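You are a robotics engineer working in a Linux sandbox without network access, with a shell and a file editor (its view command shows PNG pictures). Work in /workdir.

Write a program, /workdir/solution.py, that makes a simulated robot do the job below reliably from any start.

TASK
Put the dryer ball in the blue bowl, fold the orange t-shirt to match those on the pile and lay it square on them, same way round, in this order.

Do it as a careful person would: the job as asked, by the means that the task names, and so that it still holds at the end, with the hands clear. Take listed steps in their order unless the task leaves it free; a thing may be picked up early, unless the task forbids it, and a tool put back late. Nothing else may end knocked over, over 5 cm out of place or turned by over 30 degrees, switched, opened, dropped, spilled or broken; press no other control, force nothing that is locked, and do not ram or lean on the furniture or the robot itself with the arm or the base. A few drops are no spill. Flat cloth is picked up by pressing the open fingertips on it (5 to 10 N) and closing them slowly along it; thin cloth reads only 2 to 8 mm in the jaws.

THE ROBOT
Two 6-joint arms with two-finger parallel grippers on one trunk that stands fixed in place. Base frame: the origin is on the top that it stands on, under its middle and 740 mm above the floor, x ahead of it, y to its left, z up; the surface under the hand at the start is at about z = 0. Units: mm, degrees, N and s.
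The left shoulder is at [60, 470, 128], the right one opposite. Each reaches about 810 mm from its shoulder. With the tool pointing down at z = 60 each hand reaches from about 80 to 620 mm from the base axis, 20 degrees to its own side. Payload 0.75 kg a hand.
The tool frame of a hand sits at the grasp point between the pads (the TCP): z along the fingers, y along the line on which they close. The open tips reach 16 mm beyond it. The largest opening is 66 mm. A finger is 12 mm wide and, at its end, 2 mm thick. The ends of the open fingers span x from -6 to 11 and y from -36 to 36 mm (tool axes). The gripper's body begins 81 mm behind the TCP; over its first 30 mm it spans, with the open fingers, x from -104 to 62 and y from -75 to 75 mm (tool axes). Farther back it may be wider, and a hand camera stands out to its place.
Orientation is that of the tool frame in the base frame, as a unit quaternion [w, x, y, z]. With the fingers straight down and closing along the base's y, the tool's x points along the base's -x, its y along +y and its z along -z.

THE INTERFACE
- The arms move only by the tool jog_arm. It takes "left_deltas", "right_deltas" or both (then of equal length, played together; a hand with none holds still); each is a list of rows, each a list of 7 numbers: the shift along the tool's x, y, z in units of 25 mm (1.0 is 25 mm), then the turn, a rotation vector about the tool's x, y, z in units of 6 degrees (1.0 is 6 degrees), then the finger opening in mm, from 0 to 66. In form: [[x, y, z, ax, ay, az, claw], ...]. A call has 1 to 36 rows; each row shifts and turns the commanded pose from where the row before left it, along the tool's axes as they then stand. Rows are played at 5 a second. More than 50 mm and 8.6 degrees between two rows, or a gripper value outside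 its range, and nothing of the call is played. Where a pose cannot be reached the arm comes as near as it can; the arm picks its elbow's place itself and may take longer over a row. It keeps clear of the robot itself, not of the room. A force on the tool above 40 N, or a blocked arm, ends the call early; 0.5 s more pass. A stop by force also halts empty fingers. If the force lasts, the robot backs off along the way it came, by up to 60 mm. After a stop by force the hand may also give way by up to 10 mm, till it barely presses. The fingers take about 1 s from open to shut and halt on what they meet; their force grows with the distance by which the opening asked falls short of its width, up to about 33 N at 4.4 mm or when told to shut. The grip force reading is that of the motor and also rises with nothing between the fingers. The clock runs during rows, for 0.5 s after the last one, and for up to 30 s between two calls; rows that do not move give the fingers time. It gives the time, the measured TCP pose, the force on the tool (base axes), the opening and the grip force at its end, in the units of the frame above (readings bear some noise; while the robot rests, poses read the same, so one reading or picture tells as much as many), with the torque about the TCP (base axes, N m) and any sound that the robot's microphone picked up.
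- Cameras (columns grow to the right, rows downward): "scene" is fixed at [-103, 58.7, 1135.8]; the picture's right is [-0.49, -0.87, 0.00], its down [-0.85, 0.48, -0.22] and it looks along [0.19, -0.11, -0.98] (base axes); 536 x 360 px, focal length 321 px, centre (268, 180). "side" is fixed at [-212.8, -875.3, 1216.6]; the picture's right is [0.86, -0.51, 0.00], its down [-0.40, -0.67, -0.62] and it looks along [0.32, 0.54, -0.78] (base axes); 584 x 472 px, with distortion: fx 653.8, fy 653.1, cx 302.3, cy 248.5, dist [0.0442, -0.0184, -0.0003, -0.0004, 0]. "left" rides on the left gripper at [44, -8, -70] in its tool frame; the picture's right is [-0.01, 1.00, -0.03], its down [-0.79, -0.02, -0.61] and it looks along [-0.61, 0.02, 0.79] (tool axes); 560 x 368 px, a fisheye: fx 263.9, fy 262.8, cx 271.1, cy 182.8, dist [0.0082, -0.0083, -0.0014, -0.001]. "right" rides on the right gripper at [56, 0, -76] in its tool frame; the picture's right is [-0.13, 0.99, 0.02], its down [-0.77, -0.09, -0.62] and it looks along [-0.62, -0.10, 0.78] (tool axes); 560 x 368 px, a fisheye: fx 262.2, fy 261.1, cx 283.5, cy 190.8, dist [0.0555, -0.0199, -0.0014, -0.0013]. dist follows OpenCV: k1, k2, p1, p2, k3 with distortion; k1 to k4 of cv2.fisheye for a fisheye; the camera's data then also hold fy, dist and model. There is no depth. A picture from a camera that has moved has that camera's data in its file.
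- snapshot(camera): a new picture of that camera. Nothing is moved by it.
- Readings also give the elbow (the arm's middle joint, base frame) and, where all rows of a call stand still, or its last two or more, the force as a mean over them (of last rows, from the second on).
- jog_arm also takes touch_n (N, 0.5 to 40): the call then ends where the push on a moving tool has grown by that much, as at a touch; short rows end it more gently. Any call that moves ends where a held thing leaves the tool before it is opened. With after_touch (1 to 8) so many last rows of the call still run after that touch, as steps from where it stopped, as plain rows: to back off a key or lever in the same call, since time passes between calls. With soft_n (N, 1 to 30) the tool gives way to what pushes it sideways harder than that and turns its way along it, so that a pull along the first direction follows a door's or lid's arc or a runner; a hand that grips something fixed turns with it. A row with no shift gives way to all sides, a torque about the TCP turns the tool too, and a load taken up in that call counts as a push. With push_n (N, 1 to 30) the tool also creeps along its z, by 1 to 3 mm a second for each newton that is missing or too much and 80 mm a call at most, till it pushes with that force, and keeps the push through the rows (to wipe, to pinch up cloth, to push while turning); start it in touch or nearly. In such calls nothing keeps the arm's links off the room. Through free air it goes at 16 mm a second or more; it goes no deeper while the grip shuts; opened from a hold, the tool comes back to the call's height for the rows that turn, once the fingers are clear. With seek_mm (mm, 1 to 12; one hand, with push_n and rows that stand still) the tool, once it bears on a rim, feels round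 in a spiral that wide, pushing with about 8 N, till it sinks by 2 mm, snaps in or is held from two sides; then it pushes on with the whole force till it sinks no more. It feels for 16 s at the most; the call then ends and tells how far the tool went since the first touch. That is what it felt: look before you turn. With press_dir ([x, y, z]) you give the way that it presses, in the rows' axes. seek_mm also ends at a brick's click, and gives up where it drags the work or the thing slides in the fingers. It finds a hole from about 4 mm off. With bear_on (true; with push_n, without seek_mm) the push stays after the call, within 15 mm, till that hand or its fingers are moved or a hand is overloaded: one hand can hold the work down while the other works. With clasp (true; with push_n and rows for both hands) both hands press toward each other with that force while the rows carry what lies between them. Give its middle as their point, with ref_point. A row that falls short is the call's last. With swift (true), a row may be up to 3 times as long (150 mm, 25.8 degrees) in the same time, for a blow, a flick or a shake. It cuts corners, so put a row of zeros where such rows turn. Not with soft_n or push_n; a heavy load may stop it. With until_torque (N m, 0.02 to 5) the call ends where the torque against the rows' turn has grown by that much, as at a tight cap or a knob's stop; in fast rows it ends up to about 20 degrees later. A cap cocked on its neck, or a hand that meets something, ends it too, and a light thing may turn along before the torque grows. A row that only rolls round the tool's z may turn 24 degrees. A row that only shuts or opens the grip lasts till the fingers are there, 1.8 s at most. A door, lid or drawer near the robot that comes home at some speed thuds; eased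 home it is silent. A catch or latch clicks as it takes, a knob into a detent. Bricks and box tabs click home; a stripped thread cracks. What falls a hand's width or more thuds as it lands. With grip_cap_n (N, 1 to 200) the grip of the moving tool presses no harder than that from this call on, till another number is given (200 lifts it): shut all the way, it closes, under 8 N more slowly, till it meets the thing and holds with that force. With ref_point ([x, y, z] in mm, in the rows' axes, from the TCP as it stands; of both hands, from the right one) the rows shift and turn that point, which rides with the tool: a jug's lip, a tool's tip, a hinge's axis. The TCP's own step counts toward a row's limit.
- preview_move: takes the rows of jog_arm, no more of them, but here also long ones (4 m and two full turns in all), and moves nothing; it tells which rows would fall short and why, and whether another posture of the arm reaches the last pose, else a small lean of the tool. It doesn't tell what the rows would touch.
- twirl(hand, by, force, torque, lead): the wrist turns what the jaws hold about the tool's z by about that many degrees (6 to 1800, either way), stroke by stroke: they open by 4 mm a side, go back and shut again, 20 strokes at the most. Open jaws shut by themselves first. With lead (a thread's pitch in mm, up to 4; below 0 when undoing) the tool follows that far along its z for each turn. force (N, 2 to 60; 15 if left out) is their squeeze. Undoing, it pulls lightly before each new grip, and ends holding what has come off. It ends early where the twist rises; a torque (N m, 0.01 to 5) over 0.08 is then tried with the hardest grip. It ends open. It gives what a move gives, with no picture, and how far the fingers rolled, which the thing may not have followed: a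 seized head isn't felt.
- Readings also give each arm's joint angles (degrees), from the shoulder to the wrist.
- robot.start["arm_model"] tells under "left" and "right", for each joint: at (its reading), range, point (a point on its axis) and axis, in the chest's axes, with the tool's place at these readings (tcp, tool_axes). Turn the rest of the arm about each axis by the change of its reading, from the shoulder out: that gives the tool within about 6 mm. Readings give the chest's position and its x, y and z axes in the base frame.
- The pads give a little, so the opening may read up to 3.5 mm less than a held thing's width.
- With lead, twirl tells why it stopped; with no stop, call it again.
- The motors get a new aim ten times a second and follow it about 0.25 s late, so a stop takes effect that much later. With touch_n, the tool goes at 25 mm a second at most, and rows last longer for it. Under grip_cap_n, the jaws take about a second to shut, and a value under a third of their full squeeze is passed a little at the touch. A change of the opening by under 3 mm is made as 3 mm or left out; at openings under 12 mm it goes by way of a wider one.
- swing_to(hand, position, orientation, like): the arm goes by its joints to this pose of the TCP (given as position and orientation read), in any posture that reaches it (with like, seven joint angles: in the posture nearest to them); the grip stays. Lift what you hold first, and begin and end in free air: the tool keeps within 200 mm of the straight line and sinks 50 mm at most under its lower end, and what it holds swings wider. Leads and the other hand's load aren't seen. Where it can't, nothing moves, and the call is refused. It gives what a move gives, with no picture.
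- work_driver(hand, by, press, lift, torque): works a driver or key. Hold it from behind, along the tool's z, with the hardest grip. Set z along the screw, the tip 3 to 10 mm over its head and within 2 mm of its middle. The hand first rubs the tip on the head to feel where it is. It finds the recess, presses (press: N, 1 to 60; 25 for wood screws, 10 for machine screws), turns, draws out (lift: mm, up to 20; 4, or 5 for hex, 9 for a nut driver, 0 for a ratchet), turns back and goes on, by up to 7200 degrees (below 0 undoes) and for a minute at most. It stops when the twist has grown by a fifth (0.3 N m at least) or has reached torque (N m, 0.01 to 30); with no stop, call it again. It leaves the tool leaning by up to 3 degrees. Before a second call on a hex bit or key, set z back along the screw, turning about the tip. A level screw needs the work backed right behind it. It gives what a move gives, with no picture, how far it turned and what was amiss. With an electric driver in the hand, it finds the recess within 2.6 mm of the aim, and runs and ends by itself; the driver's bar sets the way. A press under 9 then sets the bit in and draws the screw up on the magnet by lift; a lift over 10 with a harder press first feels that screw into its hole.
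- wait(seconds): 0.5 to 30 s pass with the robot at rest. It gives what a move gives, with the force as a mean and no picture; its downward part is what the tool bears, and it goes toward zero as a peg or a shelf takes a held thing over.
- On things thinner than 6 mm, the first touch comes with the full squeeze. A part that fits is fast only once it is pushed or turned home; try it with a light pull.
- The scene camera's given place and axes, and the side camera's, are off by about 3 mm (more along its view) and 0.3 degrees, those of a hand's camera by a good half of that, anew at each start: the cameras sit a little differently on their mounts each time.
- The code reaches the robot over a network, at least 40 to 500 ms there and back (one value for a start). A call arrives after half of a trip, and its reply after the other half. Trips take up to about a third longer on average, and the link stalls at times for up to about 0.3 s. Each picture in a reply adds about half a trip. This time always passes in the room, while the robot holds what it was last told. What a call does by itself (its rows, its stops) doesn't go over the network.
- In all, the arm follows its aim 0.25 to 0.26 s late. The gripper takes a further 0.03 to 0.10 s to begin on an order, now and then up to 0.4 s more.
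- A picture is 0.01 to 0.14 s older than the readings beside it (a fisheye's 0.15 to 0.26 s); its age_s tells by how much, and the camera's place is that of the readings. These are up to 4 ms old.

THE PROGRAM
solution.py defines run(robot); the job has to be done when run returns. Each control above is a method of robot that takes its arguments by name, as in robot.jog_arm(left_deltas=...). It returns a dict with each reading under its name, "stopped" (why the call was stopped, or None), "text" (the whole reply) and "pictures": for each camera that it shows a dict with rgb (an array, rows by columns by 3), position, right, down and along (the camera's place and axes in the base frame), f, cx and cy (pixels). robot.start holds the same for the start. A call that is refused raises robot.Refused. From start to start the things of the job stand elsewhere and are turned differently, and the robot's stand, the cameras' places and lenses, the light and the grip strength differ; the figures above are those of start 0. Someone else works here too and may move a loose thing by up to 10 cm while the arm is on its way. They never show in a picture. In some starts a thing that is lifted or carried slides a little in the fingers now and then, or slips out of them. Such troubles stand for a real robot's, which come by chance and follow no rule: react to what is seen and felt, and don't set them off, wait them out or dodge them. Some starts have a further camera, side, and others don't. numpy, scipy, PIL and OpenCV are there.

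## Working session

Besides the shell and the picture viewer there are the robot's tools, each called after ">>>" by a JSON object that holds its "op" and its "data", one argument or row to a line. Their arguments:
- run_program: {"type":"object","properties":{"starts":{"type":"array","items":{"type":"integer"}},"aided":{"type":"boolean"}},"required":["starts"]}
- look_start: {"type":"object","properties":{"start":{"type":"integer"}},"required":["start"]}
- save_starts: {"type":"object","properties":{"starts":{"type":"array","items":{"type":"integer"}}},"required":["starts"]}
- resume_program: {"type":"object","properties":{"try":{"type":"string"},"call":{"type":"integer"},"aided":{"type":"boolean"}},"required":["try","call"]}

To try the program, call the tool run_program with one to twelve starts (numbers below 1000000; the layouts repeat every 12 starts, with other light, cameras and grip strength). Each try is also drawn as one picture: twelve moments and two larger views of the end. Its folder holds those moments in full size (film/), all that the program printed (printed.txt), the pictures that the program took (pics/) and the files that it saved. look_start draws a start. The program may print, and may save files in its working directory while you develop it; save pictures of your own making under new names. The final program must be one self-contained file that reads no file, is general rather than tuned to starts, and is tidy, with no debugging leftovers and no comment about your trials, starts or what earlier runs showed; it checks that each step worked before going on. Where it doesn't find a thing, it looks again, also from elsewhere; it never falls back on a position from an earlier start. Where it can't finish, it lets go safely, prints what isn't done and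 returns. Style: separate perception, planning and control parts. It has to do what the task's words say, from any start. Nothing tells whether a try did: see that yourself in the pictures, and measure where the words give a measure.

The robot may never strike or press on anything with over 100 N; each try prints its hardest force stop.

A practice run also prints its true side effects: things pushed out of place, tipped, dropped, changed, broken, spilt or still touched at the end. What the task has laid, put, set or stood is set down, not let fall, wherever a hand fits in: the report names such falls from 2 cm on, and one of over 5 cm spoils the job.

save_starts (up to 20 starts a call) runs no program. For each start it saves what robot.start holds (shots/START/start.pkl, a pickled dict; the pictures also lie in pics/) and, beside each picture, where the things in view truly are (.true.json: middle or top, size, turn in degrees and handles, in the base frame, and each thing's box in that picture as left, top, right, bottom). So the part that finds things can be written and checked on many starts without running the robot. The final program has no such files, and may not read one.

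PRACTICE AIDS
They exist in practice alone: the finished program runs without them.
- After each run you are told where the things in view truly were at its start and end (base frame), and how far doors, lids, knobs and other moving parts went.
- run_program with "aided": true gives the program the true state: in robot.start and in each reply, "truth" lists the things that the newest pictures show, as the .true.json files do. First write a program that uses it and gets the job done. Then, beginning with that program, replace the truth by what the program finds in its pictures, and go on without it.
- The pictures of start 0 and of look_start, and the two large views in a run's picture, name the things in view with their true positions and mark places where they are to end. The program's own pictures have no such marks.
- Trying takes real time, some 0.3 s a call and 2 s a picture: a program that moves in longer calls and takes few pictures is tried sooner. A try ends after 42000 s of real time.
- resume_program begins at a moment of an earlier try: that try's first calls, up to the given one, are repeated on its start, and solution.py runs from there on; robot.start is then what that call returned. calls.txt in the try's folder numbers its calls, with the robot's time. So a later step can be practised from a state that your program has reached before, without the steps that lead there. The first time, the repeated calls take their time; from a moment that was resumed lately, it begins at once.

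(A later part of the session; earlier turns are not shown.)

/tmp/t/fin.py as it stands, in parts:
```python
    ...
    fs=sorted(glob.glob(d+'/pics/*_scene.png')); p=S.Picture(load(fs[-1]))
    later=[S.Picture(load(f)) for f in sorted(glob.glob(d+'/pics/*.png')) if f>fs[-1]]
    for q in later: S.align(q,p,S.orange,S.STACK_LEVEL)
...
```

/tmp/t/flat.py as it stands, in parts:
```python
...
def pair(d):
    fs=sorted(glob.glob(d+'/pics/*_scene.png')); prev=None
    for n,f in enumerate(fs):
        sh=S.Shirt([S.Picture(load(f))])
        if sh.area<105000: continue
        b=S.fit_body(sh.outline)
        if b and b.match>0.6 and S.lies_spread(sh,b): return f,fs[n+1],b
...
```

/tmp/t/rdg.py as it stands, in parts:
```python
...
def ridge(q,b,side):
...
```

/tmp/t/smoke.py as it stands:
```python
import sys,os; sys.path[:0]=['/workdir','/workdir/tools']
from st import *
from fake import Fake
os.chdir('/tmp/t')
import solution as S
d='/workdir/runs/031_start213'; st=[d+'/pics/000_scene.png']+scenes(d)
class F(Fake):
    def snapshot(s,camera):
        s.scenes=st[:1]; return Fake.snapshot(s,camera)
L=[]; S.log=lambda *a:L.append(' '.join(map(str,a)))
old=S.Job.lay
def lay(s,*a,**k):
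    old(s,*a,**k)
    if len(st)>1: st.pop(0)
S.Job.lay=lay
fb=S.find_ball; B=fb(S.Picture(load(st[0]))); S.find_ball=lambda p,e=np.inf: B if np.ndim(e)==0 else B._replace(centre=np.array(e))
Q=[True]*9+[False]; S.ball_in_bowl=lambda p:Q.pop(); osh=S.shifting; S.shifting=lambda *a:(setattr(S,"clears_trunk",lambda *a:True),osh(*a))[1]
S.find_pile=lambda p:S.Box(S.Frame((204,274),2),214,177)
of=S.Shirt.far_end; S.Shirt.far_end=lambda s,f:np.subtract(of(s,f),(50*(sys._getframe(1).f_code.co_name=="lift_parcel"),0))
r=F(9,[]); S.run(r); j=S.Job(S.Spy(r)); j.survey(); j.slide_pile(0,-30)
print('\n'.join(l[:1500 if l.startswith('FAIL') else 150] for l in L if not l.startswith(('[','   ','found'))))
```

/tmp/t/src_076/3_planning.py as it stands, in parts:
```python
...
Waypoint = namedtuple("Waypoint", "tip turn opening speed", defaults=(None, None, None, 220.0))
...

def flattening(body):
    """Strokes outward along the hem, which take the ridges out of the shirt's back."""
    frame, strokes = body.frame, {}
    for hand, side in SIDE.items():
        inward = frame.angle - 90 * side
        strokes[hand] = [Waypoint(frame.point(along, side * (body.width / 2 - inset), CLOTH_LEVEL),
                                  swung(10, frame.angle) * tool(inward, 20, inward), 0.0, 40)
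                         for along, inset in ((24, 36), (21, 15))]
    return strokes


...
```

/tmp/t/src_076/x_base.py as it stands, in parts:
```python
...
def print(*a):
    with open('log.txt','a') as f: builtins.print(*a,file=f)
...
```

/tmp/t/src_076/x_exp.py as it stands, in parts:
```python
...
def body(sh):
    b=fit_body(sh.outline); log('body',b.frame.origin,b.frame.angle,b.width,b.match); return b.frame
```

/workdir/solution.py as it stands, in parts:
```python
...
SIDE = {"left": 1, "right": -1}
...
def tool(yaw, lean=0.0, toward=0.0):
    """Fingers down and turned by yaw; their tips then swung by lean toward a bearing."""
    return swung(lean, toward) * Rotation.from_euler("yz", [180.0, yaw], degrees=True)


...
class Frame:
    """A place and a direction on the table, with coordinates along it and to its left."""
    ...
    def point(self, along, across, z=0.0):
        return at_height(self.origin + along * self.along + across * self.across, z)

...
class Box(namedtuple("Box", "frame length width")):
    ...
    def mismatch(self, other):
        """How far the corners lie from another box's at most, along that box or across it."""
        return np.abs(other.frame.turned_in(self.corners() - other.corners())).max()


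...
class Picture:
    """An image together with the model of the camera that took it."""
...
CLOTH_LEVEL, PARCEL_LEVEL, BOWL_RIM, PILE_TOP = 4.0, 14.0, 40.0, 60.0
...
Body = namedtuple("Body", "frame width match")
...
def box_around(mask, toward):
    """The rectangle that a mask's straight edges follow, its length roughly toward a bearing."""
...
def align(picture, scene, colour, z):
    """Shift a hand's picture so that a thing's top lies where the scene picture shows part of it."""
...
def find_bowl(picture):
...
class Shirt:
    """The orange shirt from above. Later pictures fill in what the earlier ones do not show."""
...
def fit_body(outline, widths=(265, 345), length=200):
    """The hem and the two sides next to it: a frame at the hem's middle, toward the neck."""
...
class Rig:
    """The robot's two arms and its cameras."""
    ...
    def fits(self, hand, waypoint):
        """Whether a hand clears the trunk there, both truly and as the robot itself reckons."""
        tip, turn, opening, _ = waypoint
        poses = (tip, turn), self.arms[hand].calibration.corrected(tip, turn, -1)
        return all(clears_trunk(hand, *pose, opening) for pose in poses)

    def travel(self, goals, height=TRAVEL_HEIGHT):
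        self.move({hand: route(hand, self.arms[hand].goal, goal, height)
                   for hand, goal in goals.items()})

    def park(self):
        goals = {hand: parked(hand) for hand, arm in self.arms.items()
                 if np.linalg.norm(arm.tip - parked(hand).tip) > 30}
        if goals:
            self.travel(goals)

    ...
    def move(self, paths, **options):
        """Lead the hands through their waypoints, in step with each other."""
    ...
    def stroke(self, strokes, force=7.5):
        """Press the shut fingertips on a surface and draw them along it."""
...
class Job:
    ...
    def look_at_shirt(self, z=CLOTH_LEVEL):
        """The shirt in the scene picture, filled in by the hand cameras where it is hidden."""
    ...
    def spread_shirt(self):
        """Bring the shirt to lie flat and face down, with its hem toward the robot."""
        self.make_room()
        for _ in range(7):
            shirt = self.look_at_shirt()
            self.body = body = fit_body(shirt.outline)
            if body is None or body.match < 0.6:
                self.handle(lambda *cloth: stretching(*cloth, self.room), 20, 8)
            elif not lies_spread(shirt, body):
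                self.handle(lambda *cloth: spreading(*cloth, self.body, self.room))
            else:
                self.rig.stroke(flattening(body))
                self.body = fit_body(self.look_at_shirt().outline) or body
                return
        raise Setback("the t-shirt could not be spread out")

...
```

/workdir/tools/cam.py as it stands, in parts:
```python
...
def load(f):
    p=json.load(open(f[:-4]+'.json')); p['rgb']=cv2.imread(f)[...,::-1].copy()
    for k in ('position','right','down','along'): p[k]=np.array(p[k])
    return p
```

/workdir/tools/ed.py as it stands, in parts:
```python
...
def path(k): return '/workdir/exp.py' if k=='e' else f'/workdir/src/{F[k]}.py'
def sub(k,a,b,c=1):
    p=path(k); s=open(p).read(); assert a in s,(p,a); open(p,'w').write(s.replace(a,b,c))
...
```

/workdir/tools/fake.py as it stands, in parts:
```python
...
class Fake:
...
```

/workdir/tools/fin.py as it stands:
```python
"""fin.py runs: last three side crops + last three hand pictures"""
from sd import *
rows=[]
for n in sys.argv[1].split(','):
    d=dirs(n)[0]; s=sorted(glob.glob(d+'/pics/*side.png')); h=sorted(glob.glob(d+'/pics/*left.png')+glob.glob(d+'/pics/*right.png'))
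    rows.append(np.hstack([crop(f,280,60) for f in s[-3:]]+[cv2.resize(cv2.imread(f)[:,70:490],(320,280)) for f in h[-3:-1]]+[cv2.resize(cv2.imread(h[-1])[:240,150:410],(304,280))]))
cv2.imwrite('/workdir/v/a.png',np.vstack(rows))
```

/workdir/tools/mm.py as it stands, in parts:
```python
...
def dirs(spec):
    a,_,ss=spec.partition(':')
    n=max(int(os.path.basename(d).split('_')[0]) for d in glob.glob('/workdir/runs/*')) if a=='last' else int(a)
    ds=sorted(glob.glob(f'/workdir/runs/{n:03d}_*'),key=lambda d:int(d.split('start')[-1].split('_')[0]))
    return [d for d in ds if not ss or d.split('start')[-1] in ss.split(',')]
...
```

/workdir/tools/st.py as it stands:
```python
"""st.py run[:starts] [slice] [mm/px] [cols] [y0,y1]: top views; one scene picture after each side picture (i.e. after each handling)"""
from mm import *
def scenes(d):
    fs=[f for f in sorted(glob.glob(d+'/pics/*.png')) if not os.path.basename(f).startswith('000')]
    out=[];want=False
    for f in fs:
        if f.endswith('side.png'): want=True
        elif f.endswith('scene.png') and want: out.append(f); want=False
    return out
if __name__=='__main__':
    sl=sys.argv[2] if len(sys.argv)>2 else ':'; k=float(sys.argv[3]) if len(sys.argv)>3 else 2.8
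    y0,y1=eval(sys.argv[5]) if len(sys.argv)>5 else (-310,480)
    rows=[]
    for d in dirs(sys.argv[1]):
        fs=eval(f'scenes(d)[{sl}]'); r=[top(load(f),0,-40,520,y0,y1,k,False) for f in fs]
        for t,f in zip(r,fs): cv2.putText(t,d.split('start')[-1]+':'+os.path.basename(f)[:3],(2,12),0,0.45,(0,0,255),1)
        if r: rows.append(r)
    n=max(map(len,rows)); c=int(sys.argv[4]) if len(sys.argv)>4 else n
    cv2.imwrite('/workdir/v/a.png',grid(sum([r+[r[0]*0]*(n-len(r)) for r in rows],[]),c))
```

```bash
cd /workdir/tools; cp /tmp/t/src_074/3_planning.py ../src/; rm -rf /tmp/t/src_base; cp -r ../src /tmp/t/src_base; python - <<'E'
from ed import *
sub('p','def flattening(body):','''def widening(body):
    """Strokes outward at the waist, which pull the pleats there open."""
    frame = body.frame
    return {hand: [Waypoint(frame.point(110, side * (body.width / 2 - inset), CLOTH_LEVEL),
                            tool(frame.angle, 5, frame.angle - 90 * side), 0.0, 40) for inset in (38, 20)]
            for hand, side in SIDE.items()}


def flattening(body):''')
sub('t','''                self.rig.stroke(flattening(body))
                self.body = fit_body(self.look_at_shirt().outline) or body
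''','''                for strokes in (widening, flattening):
                    self.rig.stroke(strokes(self.body))
                    self.body = fit_body(self.look_at_shirt().outline) or self.body
''')
E
cd ..; ./mk; python /tmp/t/pl.py | grep -c 'FAIL\|WRAP'; cd tools; python /tmp/t/smoke.py | grep -c FAIL; cd ..; ./mkf; awk 'length>110' src/[1-5]*.py; md5sum solution.py; diff solution.py /tmp/t/final_074.py; cd tools; python - <<'E'
import sys; sys.path[:0]=['/workdir','/workdir/tools']
from fake import Fake
import solution as S
for y in (-40,0,60):
  for a in (-14,0,14):
    rig=S.Rig(Fake(0,[])); rig.park(); H=S.widening(S.Body(S.Frame((75,y),a),300,1)); rig.travel({h:w[0] for h,w in H.items()}); rig.move(H)
    assert all(rig.fits(h,x) for h,w in H.items() for x in w)
print('ok')
E
```

```text
unused ['START']
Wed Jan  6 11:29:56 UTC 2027
0
0
unused []
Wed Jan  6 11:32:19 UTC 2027
df2b086222ebfa3872b02ef2fb646bf0  solution.py
971,978d970
< def widening(body):
<     """Strokes outward at the waist, which pull the pleats there open."""
<     frame = body.frame
<     return {hand: [Waypoint(frame.point(110, side * (body.width / 2 - inset), CLOTH_LEVEL),
<                             tool(frame.angle, 5, frame.angle - 90 * side), 0.0, 40) for inset in (38, 20)]
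<             for hand, side in SIDE.items()}
< 
< 
1740,1742c1732,1733
<                 for strokes in (widening, flattening):
<                     self.rig.stroke(strokes(self.body))
<                     self.body = fit_body(self.look_at_shirt().outline) or self.body
---
>                 self.rig.stroke(flattening(body))
>                 self.body = fit_body(self.look_at_shirt().outline) or body
1899,1901c1890,1891
<         model = pile.grown(PILE_RIM)
<         if max(self.top_shirt.mismatch(model), *np.abs(np.subtract(self.top_shirt[1:], model[1:]))) > 25:
<             raise Setback("the folded t-shirt's size or edges do not match the pile's")
---
>         if self.top_shirt.mismatch(pile.grown(PILE_RIM)) > 25:
>             raise Setback("the folded t-shirt's edges do not match the pile's")
ok
```

>>> {"op": "run_program", "data": {
  "starts": [492,493,494,495,496,497,498,499,500,501,502,503]
}}

```text
start 492: the program ran to its end; ended at 400 s after 223 calls; force stops 0; side effects: none; picture: runs/077_start492/film.png
truly, at the start (base frame, mm): dryer ball middle [100.0, 258.0, 27.0], turned 71.0 degrees; blue bowl top [272.0, -494.0, 3.0], turned 97.0 degrees; orange t-shirt middle [270.0, -110.0, 20.0], its own corners (two of the hem, then the upper outer ends) [[311.0, -109.0, 2.0], [319.0, -85.0, 1.0], [238.0, -19.0, 1.0], [392.0, -172.0, 1.0]], the middle of its top edge [281.0, -158.0, 1.0], 28% lying open; enamel bowl middle [272.0, -494.0, 19.0], turned 97.0 degrees; folded t-shirt middle [336.0, 383.0, 51.0], turned 91.0 degrees; folded t-shirt middle [328.0, 375.0, 30.0], turned 92.0 degrees; folded t-shirt middle [334.0, 384.0, 10.0], turned 89.0 degrees
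truly, at the end (base frame, mm): dryer ball middle [268.0, -493.0, 31.0], turned -18.0 degrees; blue bowl top [272.0, -494.0, 3.0], turned 97.0 degrees; orange t-shirt middle [359.0, 369.0, 75.0], its own corners (two of the hem, then the upper outer ends) [[285.0, 296.0, 64.0], [283.0, 404.0, 68.0], [339.0, 386.0, 83.0], [306.0, 357.0, 84.0]], the middle of its top edge [246.0, 359.0, 63.0], 27% lying open; folded t-shirt middle [334.0, 379.0, 51.0], turned 93.0 degrees; enamel bowl middle [272.0, -494.0, 19.0], turned 97.0 degrees; folded t-shirt middle [327.0, 369.0, 30.0], turned 94.0 degrees; folded t-shirt middle [332.0, 375.0, 10.0], turned 91.0 degrees; side brush middle [265.0, 832.0, 41.0], turned 88.0 degrees; side brush middle [105.0, 838.0, 41.0], turned 88.0 degrees

start 493: the program ran to its end; ended at 568 s after 261 calls; force stops 0; side effects: none; picture: runs/077_start493/film.png
truly, at the start (base frame, mm): dryer ball middle [56.0, 200.0, 26.0], turned -123.0 degrees; blue bowl top [237.0, -402.0, 3.0], turned 83.0 degrees; orange t-shirt middle [157.0, -86.0, 20.0], its own corners (two of the hem, then the upper outer ends) [[199.0, -91.0, 2.0], [209.0, -69.0, 0.0], [139.0, 8.0, 0.0], [269.0, -166.0, 1.0]], the middle of its top edge [161.0, -135.0, 0.0], 28% lying open; folded t-shirt middle [291.0, 293.0, 51.0], turned 96.0 degrees; folded t-shirt middle [285.0, 283.0, 30.0], turned 97.0 degrees; folded t-shirt middle [289.0, 289.0, 9.0], turned 95.0 degrees; enamel bowl middle [237.0, -402.0, 20.0], turned 83.0 degrees; side brush middle [284.0, 767.0, 39.0], turned 84.0 degrees; side brush middle [125.0, 784.0, 39.0], turned 84.0 degrees
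truly, at the end (base frame, mm): dryer ball middle [252.0, -405.0, 30.0], turned -144.0 degrees; blue bowl top [241.0, -402.0, 3.0], turned 77.0 degrees; orange t-shirt middle [307.0, 297.0, 75.0], its own corners (two of the hem, then the upper outer ends) [[236.0, 294.0, 74.0], [217.0, 320.0, 70.0], [309.0, 272.0, 84.0], [288.0, 323.0, 72.0]], the middle of its top edge [199.0, 280.0, 63.0], 26% lying open; enamel bowl middle [241.0, -402.0, 20.0], turned 77.0 degrees; folded t-shirt middle [297.0, 291.0, 51.0], turned 97.0 degrees; folded t-shirt middle [290.0, 281.0, 30.0], turned 98.0 degrees; folded t-shirt middle [295.0, 285.0, 9.0], turned 95.0 degrees; side brush middle [284.0, 767.0, 39.0], turned 84.0 degrees; side brush middle [125.0, 784.0, 39.0], turned 84.0 degrees

start 494: the program ran to its end; ended at 426 s after 224 calls; force stops 0; side effects: none; picture: runs/077_start494/film.png
truly, at the start (base frame, mm): dryer ball middle [105.0, 292.0, 21.0], turned 118.0 degrees; blue bowl top [294.0, -416.0, -2.0], turned 52.0 degrees; orange t-shirt middle [205.0, -49.0, 15.0], its own corners (two of the hem, then the upper outer ends) [[239.0, -72.0, -4.0], [259.0, -58.0, -4.0], [233.0, 43.0, -5.0], [267.0, -171.0, -4.0]], the middle of its top edge [185.0, -94.0, -5.0], 29% lying open; enamel bowl middle [294.0, -416.0, 13.0], turned 52.0 degrees; folded t-shirt middle [301.0, 358.0, 46.0], turned 93.0 degrees; folded t-shirt middle [294.0, 351.0, 25.0], turned 95.0 degrees; folded t-shirt middle [300.0, 360.0, 4.0], turned 92.0 degrees
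truly, at the end (base frame, mm): dryer ball middle [290.0, -416.0, 25.0], turned 42.0 degrees; blue bowl top [294.0, -416.0, -2.0], turned 52.0 degrees; orange t-shirt middle [307.0, 359.0, 71.0], its own corners (two of the hem, then the upper outer ends) [[228.0, 339.0, 71.0], [237.0, 364.0, 67.0], [308.0, 308.0, 72.0], [257.0, 341.0, 79.0]], the middle of its top edge [202.0, 343.0, 58.0], 25% lying open; enamel bowl middle [294.0, -416.0, 13.0], turned 52.0 degrees; folded t-shirt middle [302.0, 357.0, 46.0], turned 100.0 degrees; folded t-shirt middle [296.0, 346.0, 25.0], turned 101.0 degrees; folded t-shirt middle [300.0, 352.0, 4.0], turned 98.0 degrees; side brush middle [196.0, 818.0, 36.0], turned 92.0 degrees

start 495: the program ran to its end; ended at 443 s after 261 calls; force stops 0; side effects: none; picture: runs/077_start495/film.png
truly, at the start (base frame, mm): dryer ball middle [18.0, 328.0, 21.0], turned -59.0 degrees; blue bowl top [158.0, -292.0, 0.0], turned 103.0 degrees; orange t-shirt middle [242.0, -38.0, 17.0], its own corners (two of the hem, then the upper outer ends) [[281.0, -51.0, -1.0], [296.0, -32.0, -2.0], [244.0, 59.0, -3.0], [334.0, -139.0, -2.0]], the middle of its top edge [235.0, -86.0, -3.0], 29% lying open; folded t-shirt middle [233.0, 254.0, 48.0], turned 107.0 degrees; folded t-shirt middle [229.0, 243.0, 27.0], turned 108.0 degrees; folded t-shirt middle [232.0, 250.0, 6.0], turned 105.0 degrees; enamel bowl middle [158.0, -292.0, 17.0], turned 103.0 degrees
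truly, at the end (base frame, mm): dryer ball middle [153.0, -292.0, 25.0], turned -90.0 degrees; blue bowl top [158.0, -292.0, 0.0], turned 103.0 degrees; orange t-shirt middle [241.0, 248.0, 71.0], its own corners (two of the hem, then the upper outer ends) [[164.0, 228.0, 67.0], [173.0, 266.0, 69.0], [232.0, 236.0, 71.0], [195.0, 258.0, 78.0]], the middle of its top edge [127.0, 232.0, 60.0], 26% lying open; folded t-shirt middle [230.0, 254.0, 48.0], turned 95.0 degrees; folded t-shirt middle [223.0, 248.0, 27.0], turned 96.0 degrees; folded t-shirt middle [231.0, 253.0, 6.0], turned 95.0 degrees; enamel bowl middle [158.0, -292.0, 17.0], turned 103.0 degrees; side brush middle [139.0, 863.0, 34.0], turned 95.0 degrees

start 496: the program ran to its end; ended at 403 s after 226 calls; force stops 0; side effects: none; picture: runs/077_start496/film.png
truly, at the start (base frame, mm): dryer ball middle [73.0, 311.0, 24.0], turned 72.0 degrees; blue bowl top [357.0, -252.0, 4.0], turned 75.0 degrees; orange t-shirt middle [249.0, 45.0, 21.0], its own corners (two of the hem, then the upper outer ends) [[280.0, 17.0, 2.0], [301.0, 28.0, 1.0], [290.0, 132.0, 1.0], [293.0, -85.0, 2.0]], the middle of its top edge [224.0, 3.0, 1.0], 28% lying open; folded t-shirt middle [284.0, 332.0, 52.0], turned 89.0 degrees; folded t-shirt middle [276.0, 326.0, 31.0], turned 90.0 degrees; folded t-shirt middle [283.0, 334.0, 10.0], turned 88.0 degrees; enamel bowl middle [357.0, -252.0, 20.0], turned 75.0 degrees
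truly, at the end (base frame, mm): dryer ball middle [352.0, -251.0, 28.0], turned 30.0 degrees; blue bowl top [357.0, -251.0, 4.0], turned 76.0 degrees; orange t-shirt middle [289.0, 328.0, 77.0], its own corners (two of the hem, then the upper outer ends) [[230.0, 318.0, 73.0], [226.0, 341.0, 70.0], [242.0, 316.0, 80.0], [340.0, 322.0, 70.0]], the middle of its top edge [171.0, 319.0, 64.0], 26% lying open; folded t-shirt middle [285.0, 328.0, 52.0], turned 89.0 degrees; folded t-shirt middle [277.0, 321.0, 31.0], turned 91.0 degrees; folded t-shirt middle [283.0, 326.0, 10.0], turned 88.0 degrees; enamel bowl middle [357.0, -251.0, 20.0], turned 76.0 degrees

start 497: the program ran to its end; ended at 465 s after 259 calls; force stops 0; side effects: none; picture: runs/077_start497/film.png
truly, at the start (base frame, mm): dryer ball middle [72.0, 268.0, 24.0], turned 17.0 degrees; blue bowl top [266.0, -323.0, 2.0], turned 69.0 degrees; orange t-shirt middle [296.0, -90.0, 18.0], its own corners (two of the hem, then the upper outer ends) [[328.0, -117.0, 0.0], [349.0, -104.0, -1.0], [333.0, -1.0, -1.0], [346.0, -218.0, -1.0]], the middle of its top edge [272.0, -133.0, -1.0], 29% lying open; enamel bowl middle [266.0, -323.0, 17.0], turned 69.0 degrees; folded t-shirt middle [307.0, 313.0, 50.0], turned 84.0 degrees; folded t-shirt middle [301.0, 312.0, 28.0], turned 85.0 degrees; folded t-shirt middle [308.0, 320.0, 8.0], turned 82.0 degrees
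truly, at the end (base frame, mm): dryer ball middle [265.0, -318.0, 27.0], turned -24.0 degrees; blue bowl top [266.0, -323.0, 2.0], turned 69.0 degrees; orange t-shirt middle [323.0, 317.0, 73.0], its own corners (two of the hem, then the upper outer ends) [[246.0, 283.0, 70.0], [237.0, 335.0, 71.0], [312.0, 262.0, 79.0], [291.0, 375.0, 70.0]], the middle of its top edge [210.0, 329.0, 63.0], 26% lying open; folded t-shirt middle [299.0, 313.0, 50.0], turned 93.0 degrees; folded t-shirt middle [306.0, 310.0, 28.0], turned 87.0 degrees; enamel bowl middle [266.0, -323.0, 17.0], turned 69.0 degrees; folded t-shirt middle [312.0, 317.0, 8.0], turned 84.0 degrees; side brush middle [228.0, 833.0, 35.0], turned 89.0 degrees

start 498: the program ran to its end; ended at 382 s after 223 calls; force stops 0; side effects: none; picture: runs/077_start498/film.png
truly, at the start (base frame, mm): dryer ball middle [23.0, 187.0, 17.0], turned -88.0 degrees; blue bowl top [364.0, -310.0, -6.0], turned 94.0 degrees; orange t-shirt middle [180.0, -134.0, 11.0], its own corners (two of the hem, then the upper outer ends) [[211.0, -162.0, -7.0], [232.0, -150.0, -8.0], [219.0, -46.0, -9.0], [226.0, -264.0, -8.0]], the middle of its top edge [155.0, -177.0, -8.0], 28% lying open; enamel bowl middle [364.0, -310.0, 11.0], turned 94.0 degrees; folded t-shirt middle [313.0, 358.0, 42.0], turned 102.0 degrees; folded t-shirt middle [307.0, 350.0, 21.0], turned 103.0 degrees; folded t-shirt middle [311.0, 355.0, 0.0], turned 100.0 degrees
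truly, at the end (base frame, mm): dryer ball middle [353.0, -300.0, 21.0], turned -111.0 degrees; blue bowl top [363.0, -303.0, -6.0], turned 103.0 degrees; orange t-shirt middle [322.0, 354.0, 67.0], its own corners (two of the hem, then the upper outer ends) [[246.0, 327.0, 60.0], [242.0, 346.0, 63.0], [310.0, 289.0, 71.0], [289.0, 423.0, 60.0]], the middle of its top edge [210.0, 326.0, 54.0], 25% lying open; folded t-shirt middle [311.0, 353.0, 42.0], turned 101.0 degrees; folded t-shirt middle [306.0, 346.0, 21.0], turned 103.0 degrees; folded t-shirt middle [310.0, 348.0, 0.0], turned 101.0 degrees; enamel bowl middle [363.0, -303.0, 11.0], turned 103.0 degrees; side brush middle [273.0, 803.0, 33.0], turned 87.0 degrees; side brush middle [114.0, 812.0, 33.0], turned 87.0 degrees

start 499: the program ran to its end; ended at 401 s after 244 calls; force stops 0; side effects: none; picture: runs/077_start499/film.png
truly, at the start (base frame, mm): dryer ball middle [33.0, 269.0, 16.0], turned -140.0 degrees; blue bowl top [150.0, -222.0, -6.0], turned 103.0 degrees; orange t-shirt middle [242.0, 55.0, 11.0], its own corners (two of the hem, then the upper outer ends) [[281.0, 40.0, -7.0], [297.0, 59.0, -8.0], [248.0, 151.0, -9.0], [330.0, -50.0, -8.0]], the middle of its top edge [233.0, 7.0, -8.0], 29% lying open; folded t-shirt middle [318.0, 385.0, 42.0], turned 100.0 degrees; folded t-shirt middle [312.0, 374.0, 21.0], turned 101.0 degrees; folded t-shirt middle [316.0, 382.0, 0.0], turned 98.0 degrees; enamel bowl middle [150.0, -222.0, 9.0], turned 103.0 degrees
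truly, at the end (base frame, mm): dryer ball middle [142.0, -228.0, 20.0], turned -135.0 degrees; blue bowl top [150.0, -222.0, -6.0], turned 103.0 degrees; orange t-shirt middle [324.0, 380.0, 66.0], its own corners (two of the hem, then the upper outer ends) [[255.0, 341.0, 61.0], [250.0, 370.0, 65.0], [312.0, 321.0, 68.0], [288.0, 434.0, 61.0]], the middle of its top edge [216.0, 362.0, 56.0], 27% lying open; folded t-shirt middle [319.0, 380.0, 42.0], turned 103.0 degrees; folded t-shirt middle [314.0, 371.0, 21.0], turned 104.0 degrees; folded t-shirt middle [319.0, 373.0, 0.0], turned 102.0 degrees; enamel bowl middle [150.0, -222.0, 9.0], turned 103.0 degrees

start 500: the program ran to its end; ended at 402 s after 243 calls; force stops 0; side effects: none; picture: runs/077_start500/film.png
truly, at the start (base frame, mm): dryer ball middle [11.0, 204.0, 25.0], turned -77.0 degrees; blue bowl top [224.0, -253.0, 3.0], turned 101.0 degrees; orange t-shirt middle [243.0, 22.0, 20.0], its own corners (two of the hem, then the upper outer ends) [[284.0, 13.0, 1.0], [297.0, 34.0, 0.0], [236.0, 118.0, 0.0], [346.0, -69.0, 1.0]], the middle of its top edge [242.0, -27.0, 0.0], 29% lying open; enamel bowl middle [224.0, -253.0, 19.0], turned 101.0 degrees; folded t-shirt middle [305.0, 393.0, 51.0], turned 89.0 degrees; folded t-shirt middle [297.0, 386.0, 30.0], turned 90.0 degrees; folded t-shirt middle [305.0, 394.0, 9.0], turned 88.0 degrees
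truly, at the end (base frame, mm): dryer ball middle [219.0, -248.0, 29.0], turned -83.0 degrees; blue bowl top [224.0, -252.0, 3.0], turned 103.0 degrees; orange t-shirt middle [313.0, 385.0, 76.0], its own corners (two of the hem, then the upper outer ends) [[248.0, 366.0, 67.0], [245.0, 412.0, 63.0], [303.0, 356.0, 90.0], [249.0, 394.0, 76.0]], the middle of its top edge [196.0, 373.0, 63.0], 25% lying open; folded t-shirt middle [308.0, 389.0, 51.0], turned 90.0 degrees; folded t-shirt middle [300.0, 381.0, 30.0], turned 92.0 degrees; folded t-shirt middle [305.0, 386.0, 9.0], turned 89.0 degrees; enamel bowl middle [224.0, -252.0, 19.0], turned 103.0 degrees; side brush middle [245.0, 907.0, 40.0], turned 88.0 degrees

start 501: the program ran to its end; ended at 369 s after 196 calls; force stops 0; side effects: none; picture: runs/077_start501/film.png
truly, at the start (base frame, mm): dryer ball middle [-4.0, 279.0, 23.0], turned 82.0 degrees; blue bowl top [240.0, -349.0, 2.0], turned 61.0 degrees; orange t-shirt middle [230.0, 13.0, 19.0], its own corners (two of the hem, then the upper outer ends) [[270.0, 0.0, 1.0], [285.0, 20.0, -1.0], [231.0, 109.0, -1.0], [325.0, -87.0, 0.0]], the middle of its top edge [225.0, -36.0, -1.0], 29% lying open; enamel bowl middle [240.0, -349.0, 18.0], turned 61.0 degrees; folded t-shirt middle [204.0, 274.0, 50.0], turned 92.0 degrees; folded t-shirt middle [196.0, 268.0, 29.0], turned 93.0 degrees; folded t-shirt middle [204.0, 277.0, 8.0], turned 90.0 degrees
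truly, at the end (base frame, mm): dryer ball middle [237.0, -349.0, 27.0], turned 5.0 degrees; blue bowl top [240.0, -349.0, 2.0], turned 61.0 degrees; orange t-shirt middle [217.0, 276.0, 75.0], its own corners (two of the hem, then the upper outer ends) [[136.0, 266.0, 73.0], [149.0, 295.0, 73.0], [199.0, 232.0, 74.0], [176.0, 284.0, 82.0]], the middle of its top edge [117.0, 260.0, 62.0], 26% lying open; enamel bowl middle [240.0, -349.0, 18.0], turned 61.0 degrees; folded t-shirt middle [204.0, 274.0, 50.0], turned 92.0 degrees; folded t-shirt middle [196.0, 268.0, 29.0], turned 93.0 degrees; folded t-shirt middle [204.0, 277.0, 8.0], turned 90.0 degrees

start 502: the program ran to its end; ended at 312 s after 202 calls; force stops 0; side effects: none; picture: runs/077_start502/film.png
truly, at the start (base frame, mm): dryer ball middle [-5.0, 331.0, 19.0], turned 40.0 degrees; blue bowl top [257.0, -308.0, -2.0], turned 53.0 degrees; orange t-shirt middle [179.0, -21.0, 15.0], its own corners (two of the hem, then the upper outer ends) [[221.0, -27.0, -3.0], [232.0, -6.0, -4.0], [165.0, 74.0, -5.0], [289.0, -104.0, -4.0]], the middle of its top edge [182.0, -70.0, -4.0], 29% lying open; enamel bowl middle [257.0, -308.0, 15.0], turned 53.0 degrees; folded t-shirt middle [281.0, 317.0, 46.0], turned 80.0 degrees; folded t-shirt middle [275.0, 320.0, 25.0], turned 81.0 degrees; folded t-shirt middle [282.0, 324.0, 4.0], turned 79.0 degrees
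truly, at the end (base frame, mm): dryer ball middle [252.0, -305.0, 23.0], turned 79.0 degrees; blue bowl top [257.0, -306.0, -2.0], turned 55.0 degrees; orange t-shirt middle [287.0, 317.0, 71.0], its own corners (two of the hem, then the upper outer ends) [[220.0, 325.0, 65.0], [219.0, 363.0, 66.0], [263.0, 275.0, 74.0], [226.0, 308.0, 79.0]], the middle of its top edge [175.0, 331.0, 67.0], 25% lying open; folded t-shirt middle [281.0, 317.0, 46.0], turned 80.0 degrees; folded t-shirt middle [275.0, 320.0, 25.0], turned 81.0 degrees; folded t-shirt middle [282.0, 324.0, 4.0], turned 79.0 degrees; enamel bowl middle [257.0, -306.0, 15.0], turned 55.0 degrees

start 503: the program ran to its end; ended at 371 s after 229 calls; force stops 0; side effects: none; picture: runs/077_start503/film.png
truly, at the start (base frame, mm): dryer ball middle [52.0, 163.0, 23.0], turned 119.0 degrees; blue bowl top [221.0, -325.0, 0.0], turned 64.0 degrees; orange t-shirt middle [160.0, -83.0, 17.0], its own corners (two of the hem, then the upper outer ends) [[192.0, -110.0, -1.0], [213.0, -98.0, -3.0], [197.0, 6.0, -3.0], [210.0, -211.0, -2.0]], the middle of its top edge [136.0, -127.0, -3.0], 29% lying open; enamel bowl middle [221.0, -325.0, 17.0], turned 64.0 degrees; folded t-shirt middle [272.0, 296.0, 48.0], turned 105.0 degrees; folded t-shirt middle [267.0, 287.0, 27.0], turned 106.0 degrees; folded t-shirt middle [271.0, 292.0, 6.0], turned 104.0 degrees
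truly, at the end (base frame, mm): dryer ball middle [215.0, -322.0, 27.0], turned 126.0 degrees; blue bowl top [220.0, -324.0, 0.0], turned 64.0 degrees; orange t-shirt middle [288.0, 305.0, 72.0], its own corners (two of the hem, then the upper outer ends) [[223.0, 277.0, 63.0], [203.0, 322.0, 63.0], [286.0, 266.0, 77.0], [237.0, 306.0, 80.0]], the middle of its top edge [195.0, 287.0, 60.0], 26% lying open; folded t-shirt middle [279.0, 301.0, 48.0], turned 105.0 degrees; folded t-shirt middle [273.0, 291.0, 27.0], turned 106.0 degrees; folded t-shirt middle [277.0, 294.0, 6.0], turned 103.0 degrees; enamel bowl middle [220.0, -324.0, 17.0], turned 64.0 degrees; side brush middle [192.0, 838.0, 34.0], turned 91.0 degrees
```

```bash
cd /workdir/tools; cp ../solution.py /tmp/t/final_077.py; rm -rf /tmp/t/src_077; cp -r ../src /tmp/t/src_077; rm -f ../v/a.png; cat > /tmp/t/wid.py <<'E'
import sys; sys.path[:0]=['/workdir','/workdir/tools','/tmp/t']
from st import *
import solution as S
from flat import pair
from rdg import ridge
for d in dirs(sys.argv[1]):
    r=pair(d); fs=sorted(glob.glob(d+'/pics/*_scene.png')); i=fs.index(r[0]); out=[]
    for f in fs[i:i+3]:
        q=S.Picture(load(f)); sh=S.Shirt([q]); b=S.fit_body(sh.outline); out.append(f'ridge {ridge(q,b,-1)[0]:.0f}/{ridge(q,b,1)[0]:.0f} y{b.frame.origin[1]:.0f} a{b.frame.angle:.0f} w{b.width:.0f}')
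    al=sorted(glob.glob(d+'/pics/*.png')); k=''.join({'scene':'s','left':'L','right':'R','side':''}[f.split('_')[-1][:-4]] for f in al[al.index(f):]); k=k[:k.index('sLRsLR')].replace('s','')
    print(d[-3:],' | '.join(out),k)
E
python /tmp/t/wid.py 077; python /tmp/t/fin.py 077
```

```text
492 ridge 33/10 y5 a1 w303 | ridge 13/7 y7 a1 w308 | ridge 9/5 y9 a1 w312 LLR
493 ridge 9/5 y2 a-1 w321 | ridge 4/4 y1 a-1 w326 | ridge 4/4 y-16 a2 w322 LLRR
494 ridge 23/5 y9 a-1 w312 | ridge 7/5 y1 a0 w316 | ridge 4/5 y7 a-1 w318 LLRR
495 ridge 26/9 y-31 a-2 w307 | ridge 7/9 y-28 a-2 w317 | ridge 6/4 y-26 a-2 w316 LLRR
496 ridge 22/21 y-43 a9 w307 | ridge 20/19 y-40 a9 w317 | ridge 11/8 y-37 a9 w316 LLRR
497 ridge 27/5 y0 a-4 w319 | ridge 4/5 y10 a-5 w322 | ridge 4/5 y10 a-5 w320 LLLLLRR
498 ridge 29/7 y7 a-4 w307 | ridge 7/9 y7 a-4 w318 | ridge 6/7 y8 a-4 w318 LLRR
499 ridge 9/21 y33 a-1 w308 | ridge 4/6 y26 a0 w318 | ridge 5/4 y14 a2 w316 LLRR
500 ridge 36/38 y1 a2 w299 | ridge 29/30 y3 a2 w312 | ridge 34/23 y9 a1 w312 LLRR
501 ridge 41/13 y-25 a4 w309 | ridge 9/7 y-19 a3 w316 | ridge 13/5 y-20 a3 w314 LLRR
502 ridge 9/7 y-0 a-2 w311 | ridge 11/7 y6 a-2 w315 | ridge 12/4 y9 a-3 w314 LLRR
503 ridge 19/29 y-2 a-1 w305 | ridge 11/9 y2 a-2 w318 | ridge 11/5 y5 a-2 w318 LLRR
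492 L225 W204 centre [349 372] a2 fill 0.91 out 2 extra pics 0
493 L221 W193 centre [305 294] a5 fill 0.91 out 4 extra pics 0
494 L229 W186 centre [289 349] a11 fill 0.89 out 4 extra pics 0
495 L227 W188 centre [218 248] a3 fill 0.91 out 2 extra pics 0
496 L221 W186 centre [268 322] a2 fill 0.90 out 3 extra pics 0
497 L225 W195 centre [305 321] a1 fill 0.90 out 4 extra pics 1
498 L231 W166 centre [298 347] a11 fill 0.94 out 3 extra pics 0
499 L227 W184 centre [300 365] a15 fill 0.93 out 3 extra pics 0
500 L236 W190 centre [296 388] a1 fill 0.87 out 2 extra pics 1
501 L224 W181 centre [199 275] a3 fill 0.91 out 1 extra pics 0
502 L227 W181 centre [273 319] a-7 fill 0.91 out 3 extra pics 0
503 L225 W188 centre [269 302] a10 fill 0.90 out 1 extra pics 0
```

View /workdir/v/a.png

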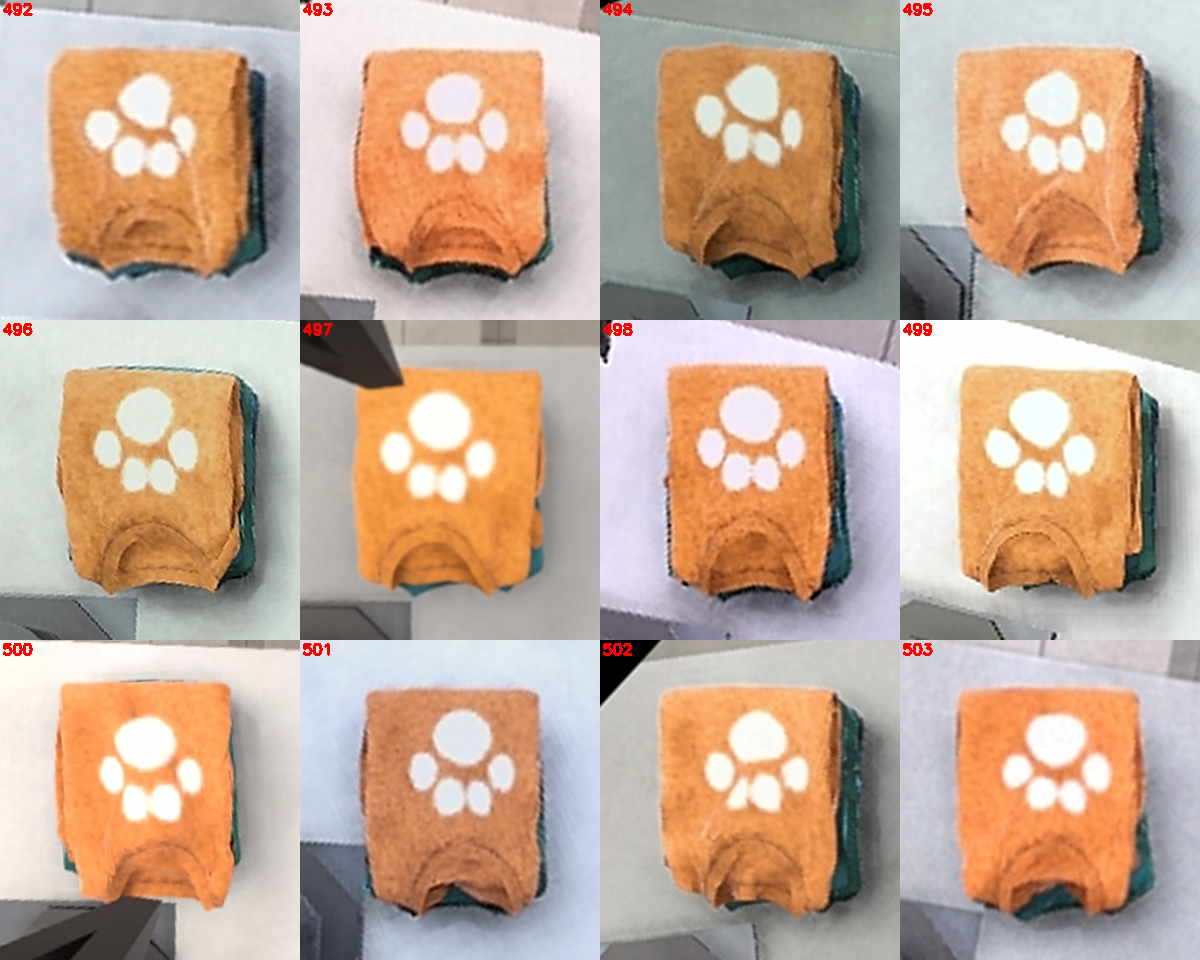

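```bash
cd /workdir/tools; python - <<'E'
import sys; sys.path[:0]=['/workdir','/workdir/tools']
from st import *
import solution as S
PILE={492:(334,379,93),493:(297,291,97),494:(302,357,100),495:(230,254,95),496:(285,328,89),497:(299,313,93),498:(311,353,101),499:(319,380,103),500:(308,389,90),501:(204,274,92),502:(281,317,80),503:(279,301,105)}
for d in dirs('077'):
    n=int(d[-3:]); al=sorted(glob.glob(d+'/pics/*.png')); k=''.join({'scene':'.','left':'L','right':'R','side':''}[f.split('_')[-1][:-4]] for f in al[3:])
    fs=[f for f in al if 'scene' in f]; p=S.Picture(load(fs[-1])); later=[S.Picture(load(f)) for f in al if f>fs[-1]]
    for q in later: S.align(q,p,S.orange,S.STACK_LEVEL)
    b=S.box_around(S.Shirt([p]+later,S.STACK_LEVEL).mask,0); x,y,a=PILE[n]
    print(n,'edges off',round(b.mismatch(S.Box(S.Frame((x,y),a-90),229,189))),k)
for n in (493,498):
    last=None; out=[]
    for f in sorted(glob.glob(f'/workdir/runs/077_start{n}/pics/*_scene.png')):
        b=S.find_bowl(S.Picture(load(f)))
        if b and (last is None or np.linalg.norm(b.centre-last)>2): last=b.centre; out.append(f'{f[-13:-10]}:{np.int_(b.centre)}')
    print(n,*out)
E
cat ../runs/077_*/printed.txt | wc -c
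```

```text
492 edges off 18 ..R....R..R..R.L.R..R..R....LR...LR......L...L....R.....LR.LR........LR....
493 edges off 15 ..........R.LL.R.....R.LLLL.LLR........LR...LR..LR......L...L....R...R.....LR.LR........LR....
494 edges off 14 ..........R.L.R........LR...LR......L...L....R...R.....LR.LR........LR....
495 edges off 17 ..........R.LL.R..........LR...LR......L...L....R...R.....LR.LR........LR......
496 edges off 26 ..........R.L.R........LR...LR......L...L....R...R.....LR.LR........LR....
497 edges off 15 .L......L...R.L.R...L.....LR...LR.L.L.L.L.L.L...L....R...R.....LR.LR...L..L...LR..L.L.L
498 edges off 15 ..........R.L.R........LR...LR......L...L....R...R.....LR.LR........LR....
499 edges off 25 ..........R.L.R........LR...LR......L...L....R...R.......LR.LR........LR....
500 edges off 16 .L......L...R.LL.R...L.....LR...LR......L...L....R...R.....LR.LR...L.....LR..L.L.L
501 edges off 8 ..........R.L.R........LR...LR......L...L....R...R.....LR.LR......LR...
502 edges off 13 ..........R.L.R........LR...LR......L...L....R...R.....LR.LR......LR...
503 edges off 19 ..........R.L.R........LR...LR......L...L....R...R.....LR.LR........LR....
493 000:[ 249 -405] 116:[ 253 -405]
498 000:[ 350 -306] 074:[ 348 -299]
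0
```

View /workdir/runs/077_start493/film.png

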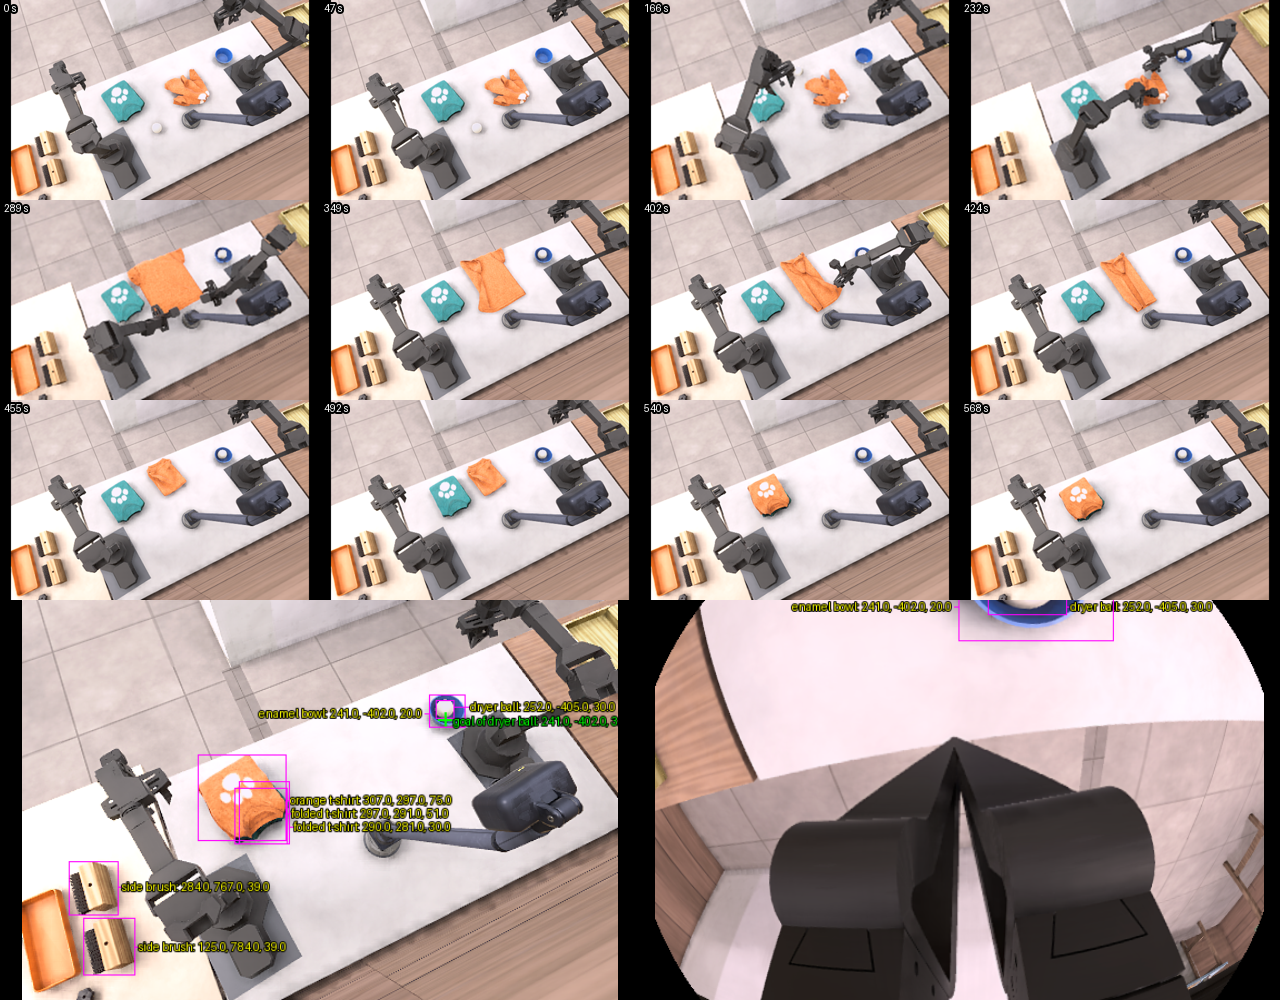

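```bash
cd /workdir && md5sum solution.py /tmp/t/final_077.py && wc -l solution.py && python -m py_compile solution.py && echo compiled && grep -n -E "open\(|truth|imwrite|\.save|pickle|np\.load|TODO|debug" solution.py; grep -n "print(" solution.py; sed -n 1,40p solution.py
```

```text
df2b086222ebfa3872b02ef2fb646bf0  solution.py
df2b086222ebfa3872b02ef2fb646bf0  /tmp/t/final_077.py
1920 solution.py
compiled
1504:            print(f"Not done: {name} ({trouble}).")
1918:        print(f"Not done: {name}.")
"""Put the dryer ball in the bowl, then spread, fold and stack the orange t-shirt.

Lengths are in mm and angles in degrees. Places are given in the world frame: the base frame
as the scene camera sees it, with the table top at z = 0.
"""
from collections import namedtuple
from contextlib import suppress
from itertools import product, takewhile

import cv2
import numpy as np
from scipy import ndimage
from scipy.spatial import cKDTree
from scipy.spatial.transform import Rotation

# ======================================================================================
# Geometry
# ======================================================================================

HANDS = ("left", "right")
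SIDE = {"left": 1, "right": -1}
SHOULDER = {"left": np.array([60.0, 470.0, 128.0]), "right": np.array([60.0, -470.0, 128.0])}
UPPER_ARM, FOREARM, WRIST_TO_TIP = 305.9, 300.0, 215.7
TCP_TO_TIP = np.array([0.0, 0.0, 16.0])
UP = np.array([0.0, 0.0, 1.0])
TRUNK_RADIUS = 55.0
# Outer points of the gripper's body, in tool axes from the fingertips.
GRIPPER_BODY = np.array([(-104, 0, -97), (-50, 0, -97), (0, 75, -97), (0, -75, -97), (62, 0, -97)], float)


class Setback(Exception):
    """A step did not go as planned."""


def unit(vector):
    return np.asarray(vector, float) / max(np.linalg.norm(vector), 1e-9)


def heading(angle):
    return np.array([np.cos(np.radians(angle)), np.sin(np.radians(angle))])
```

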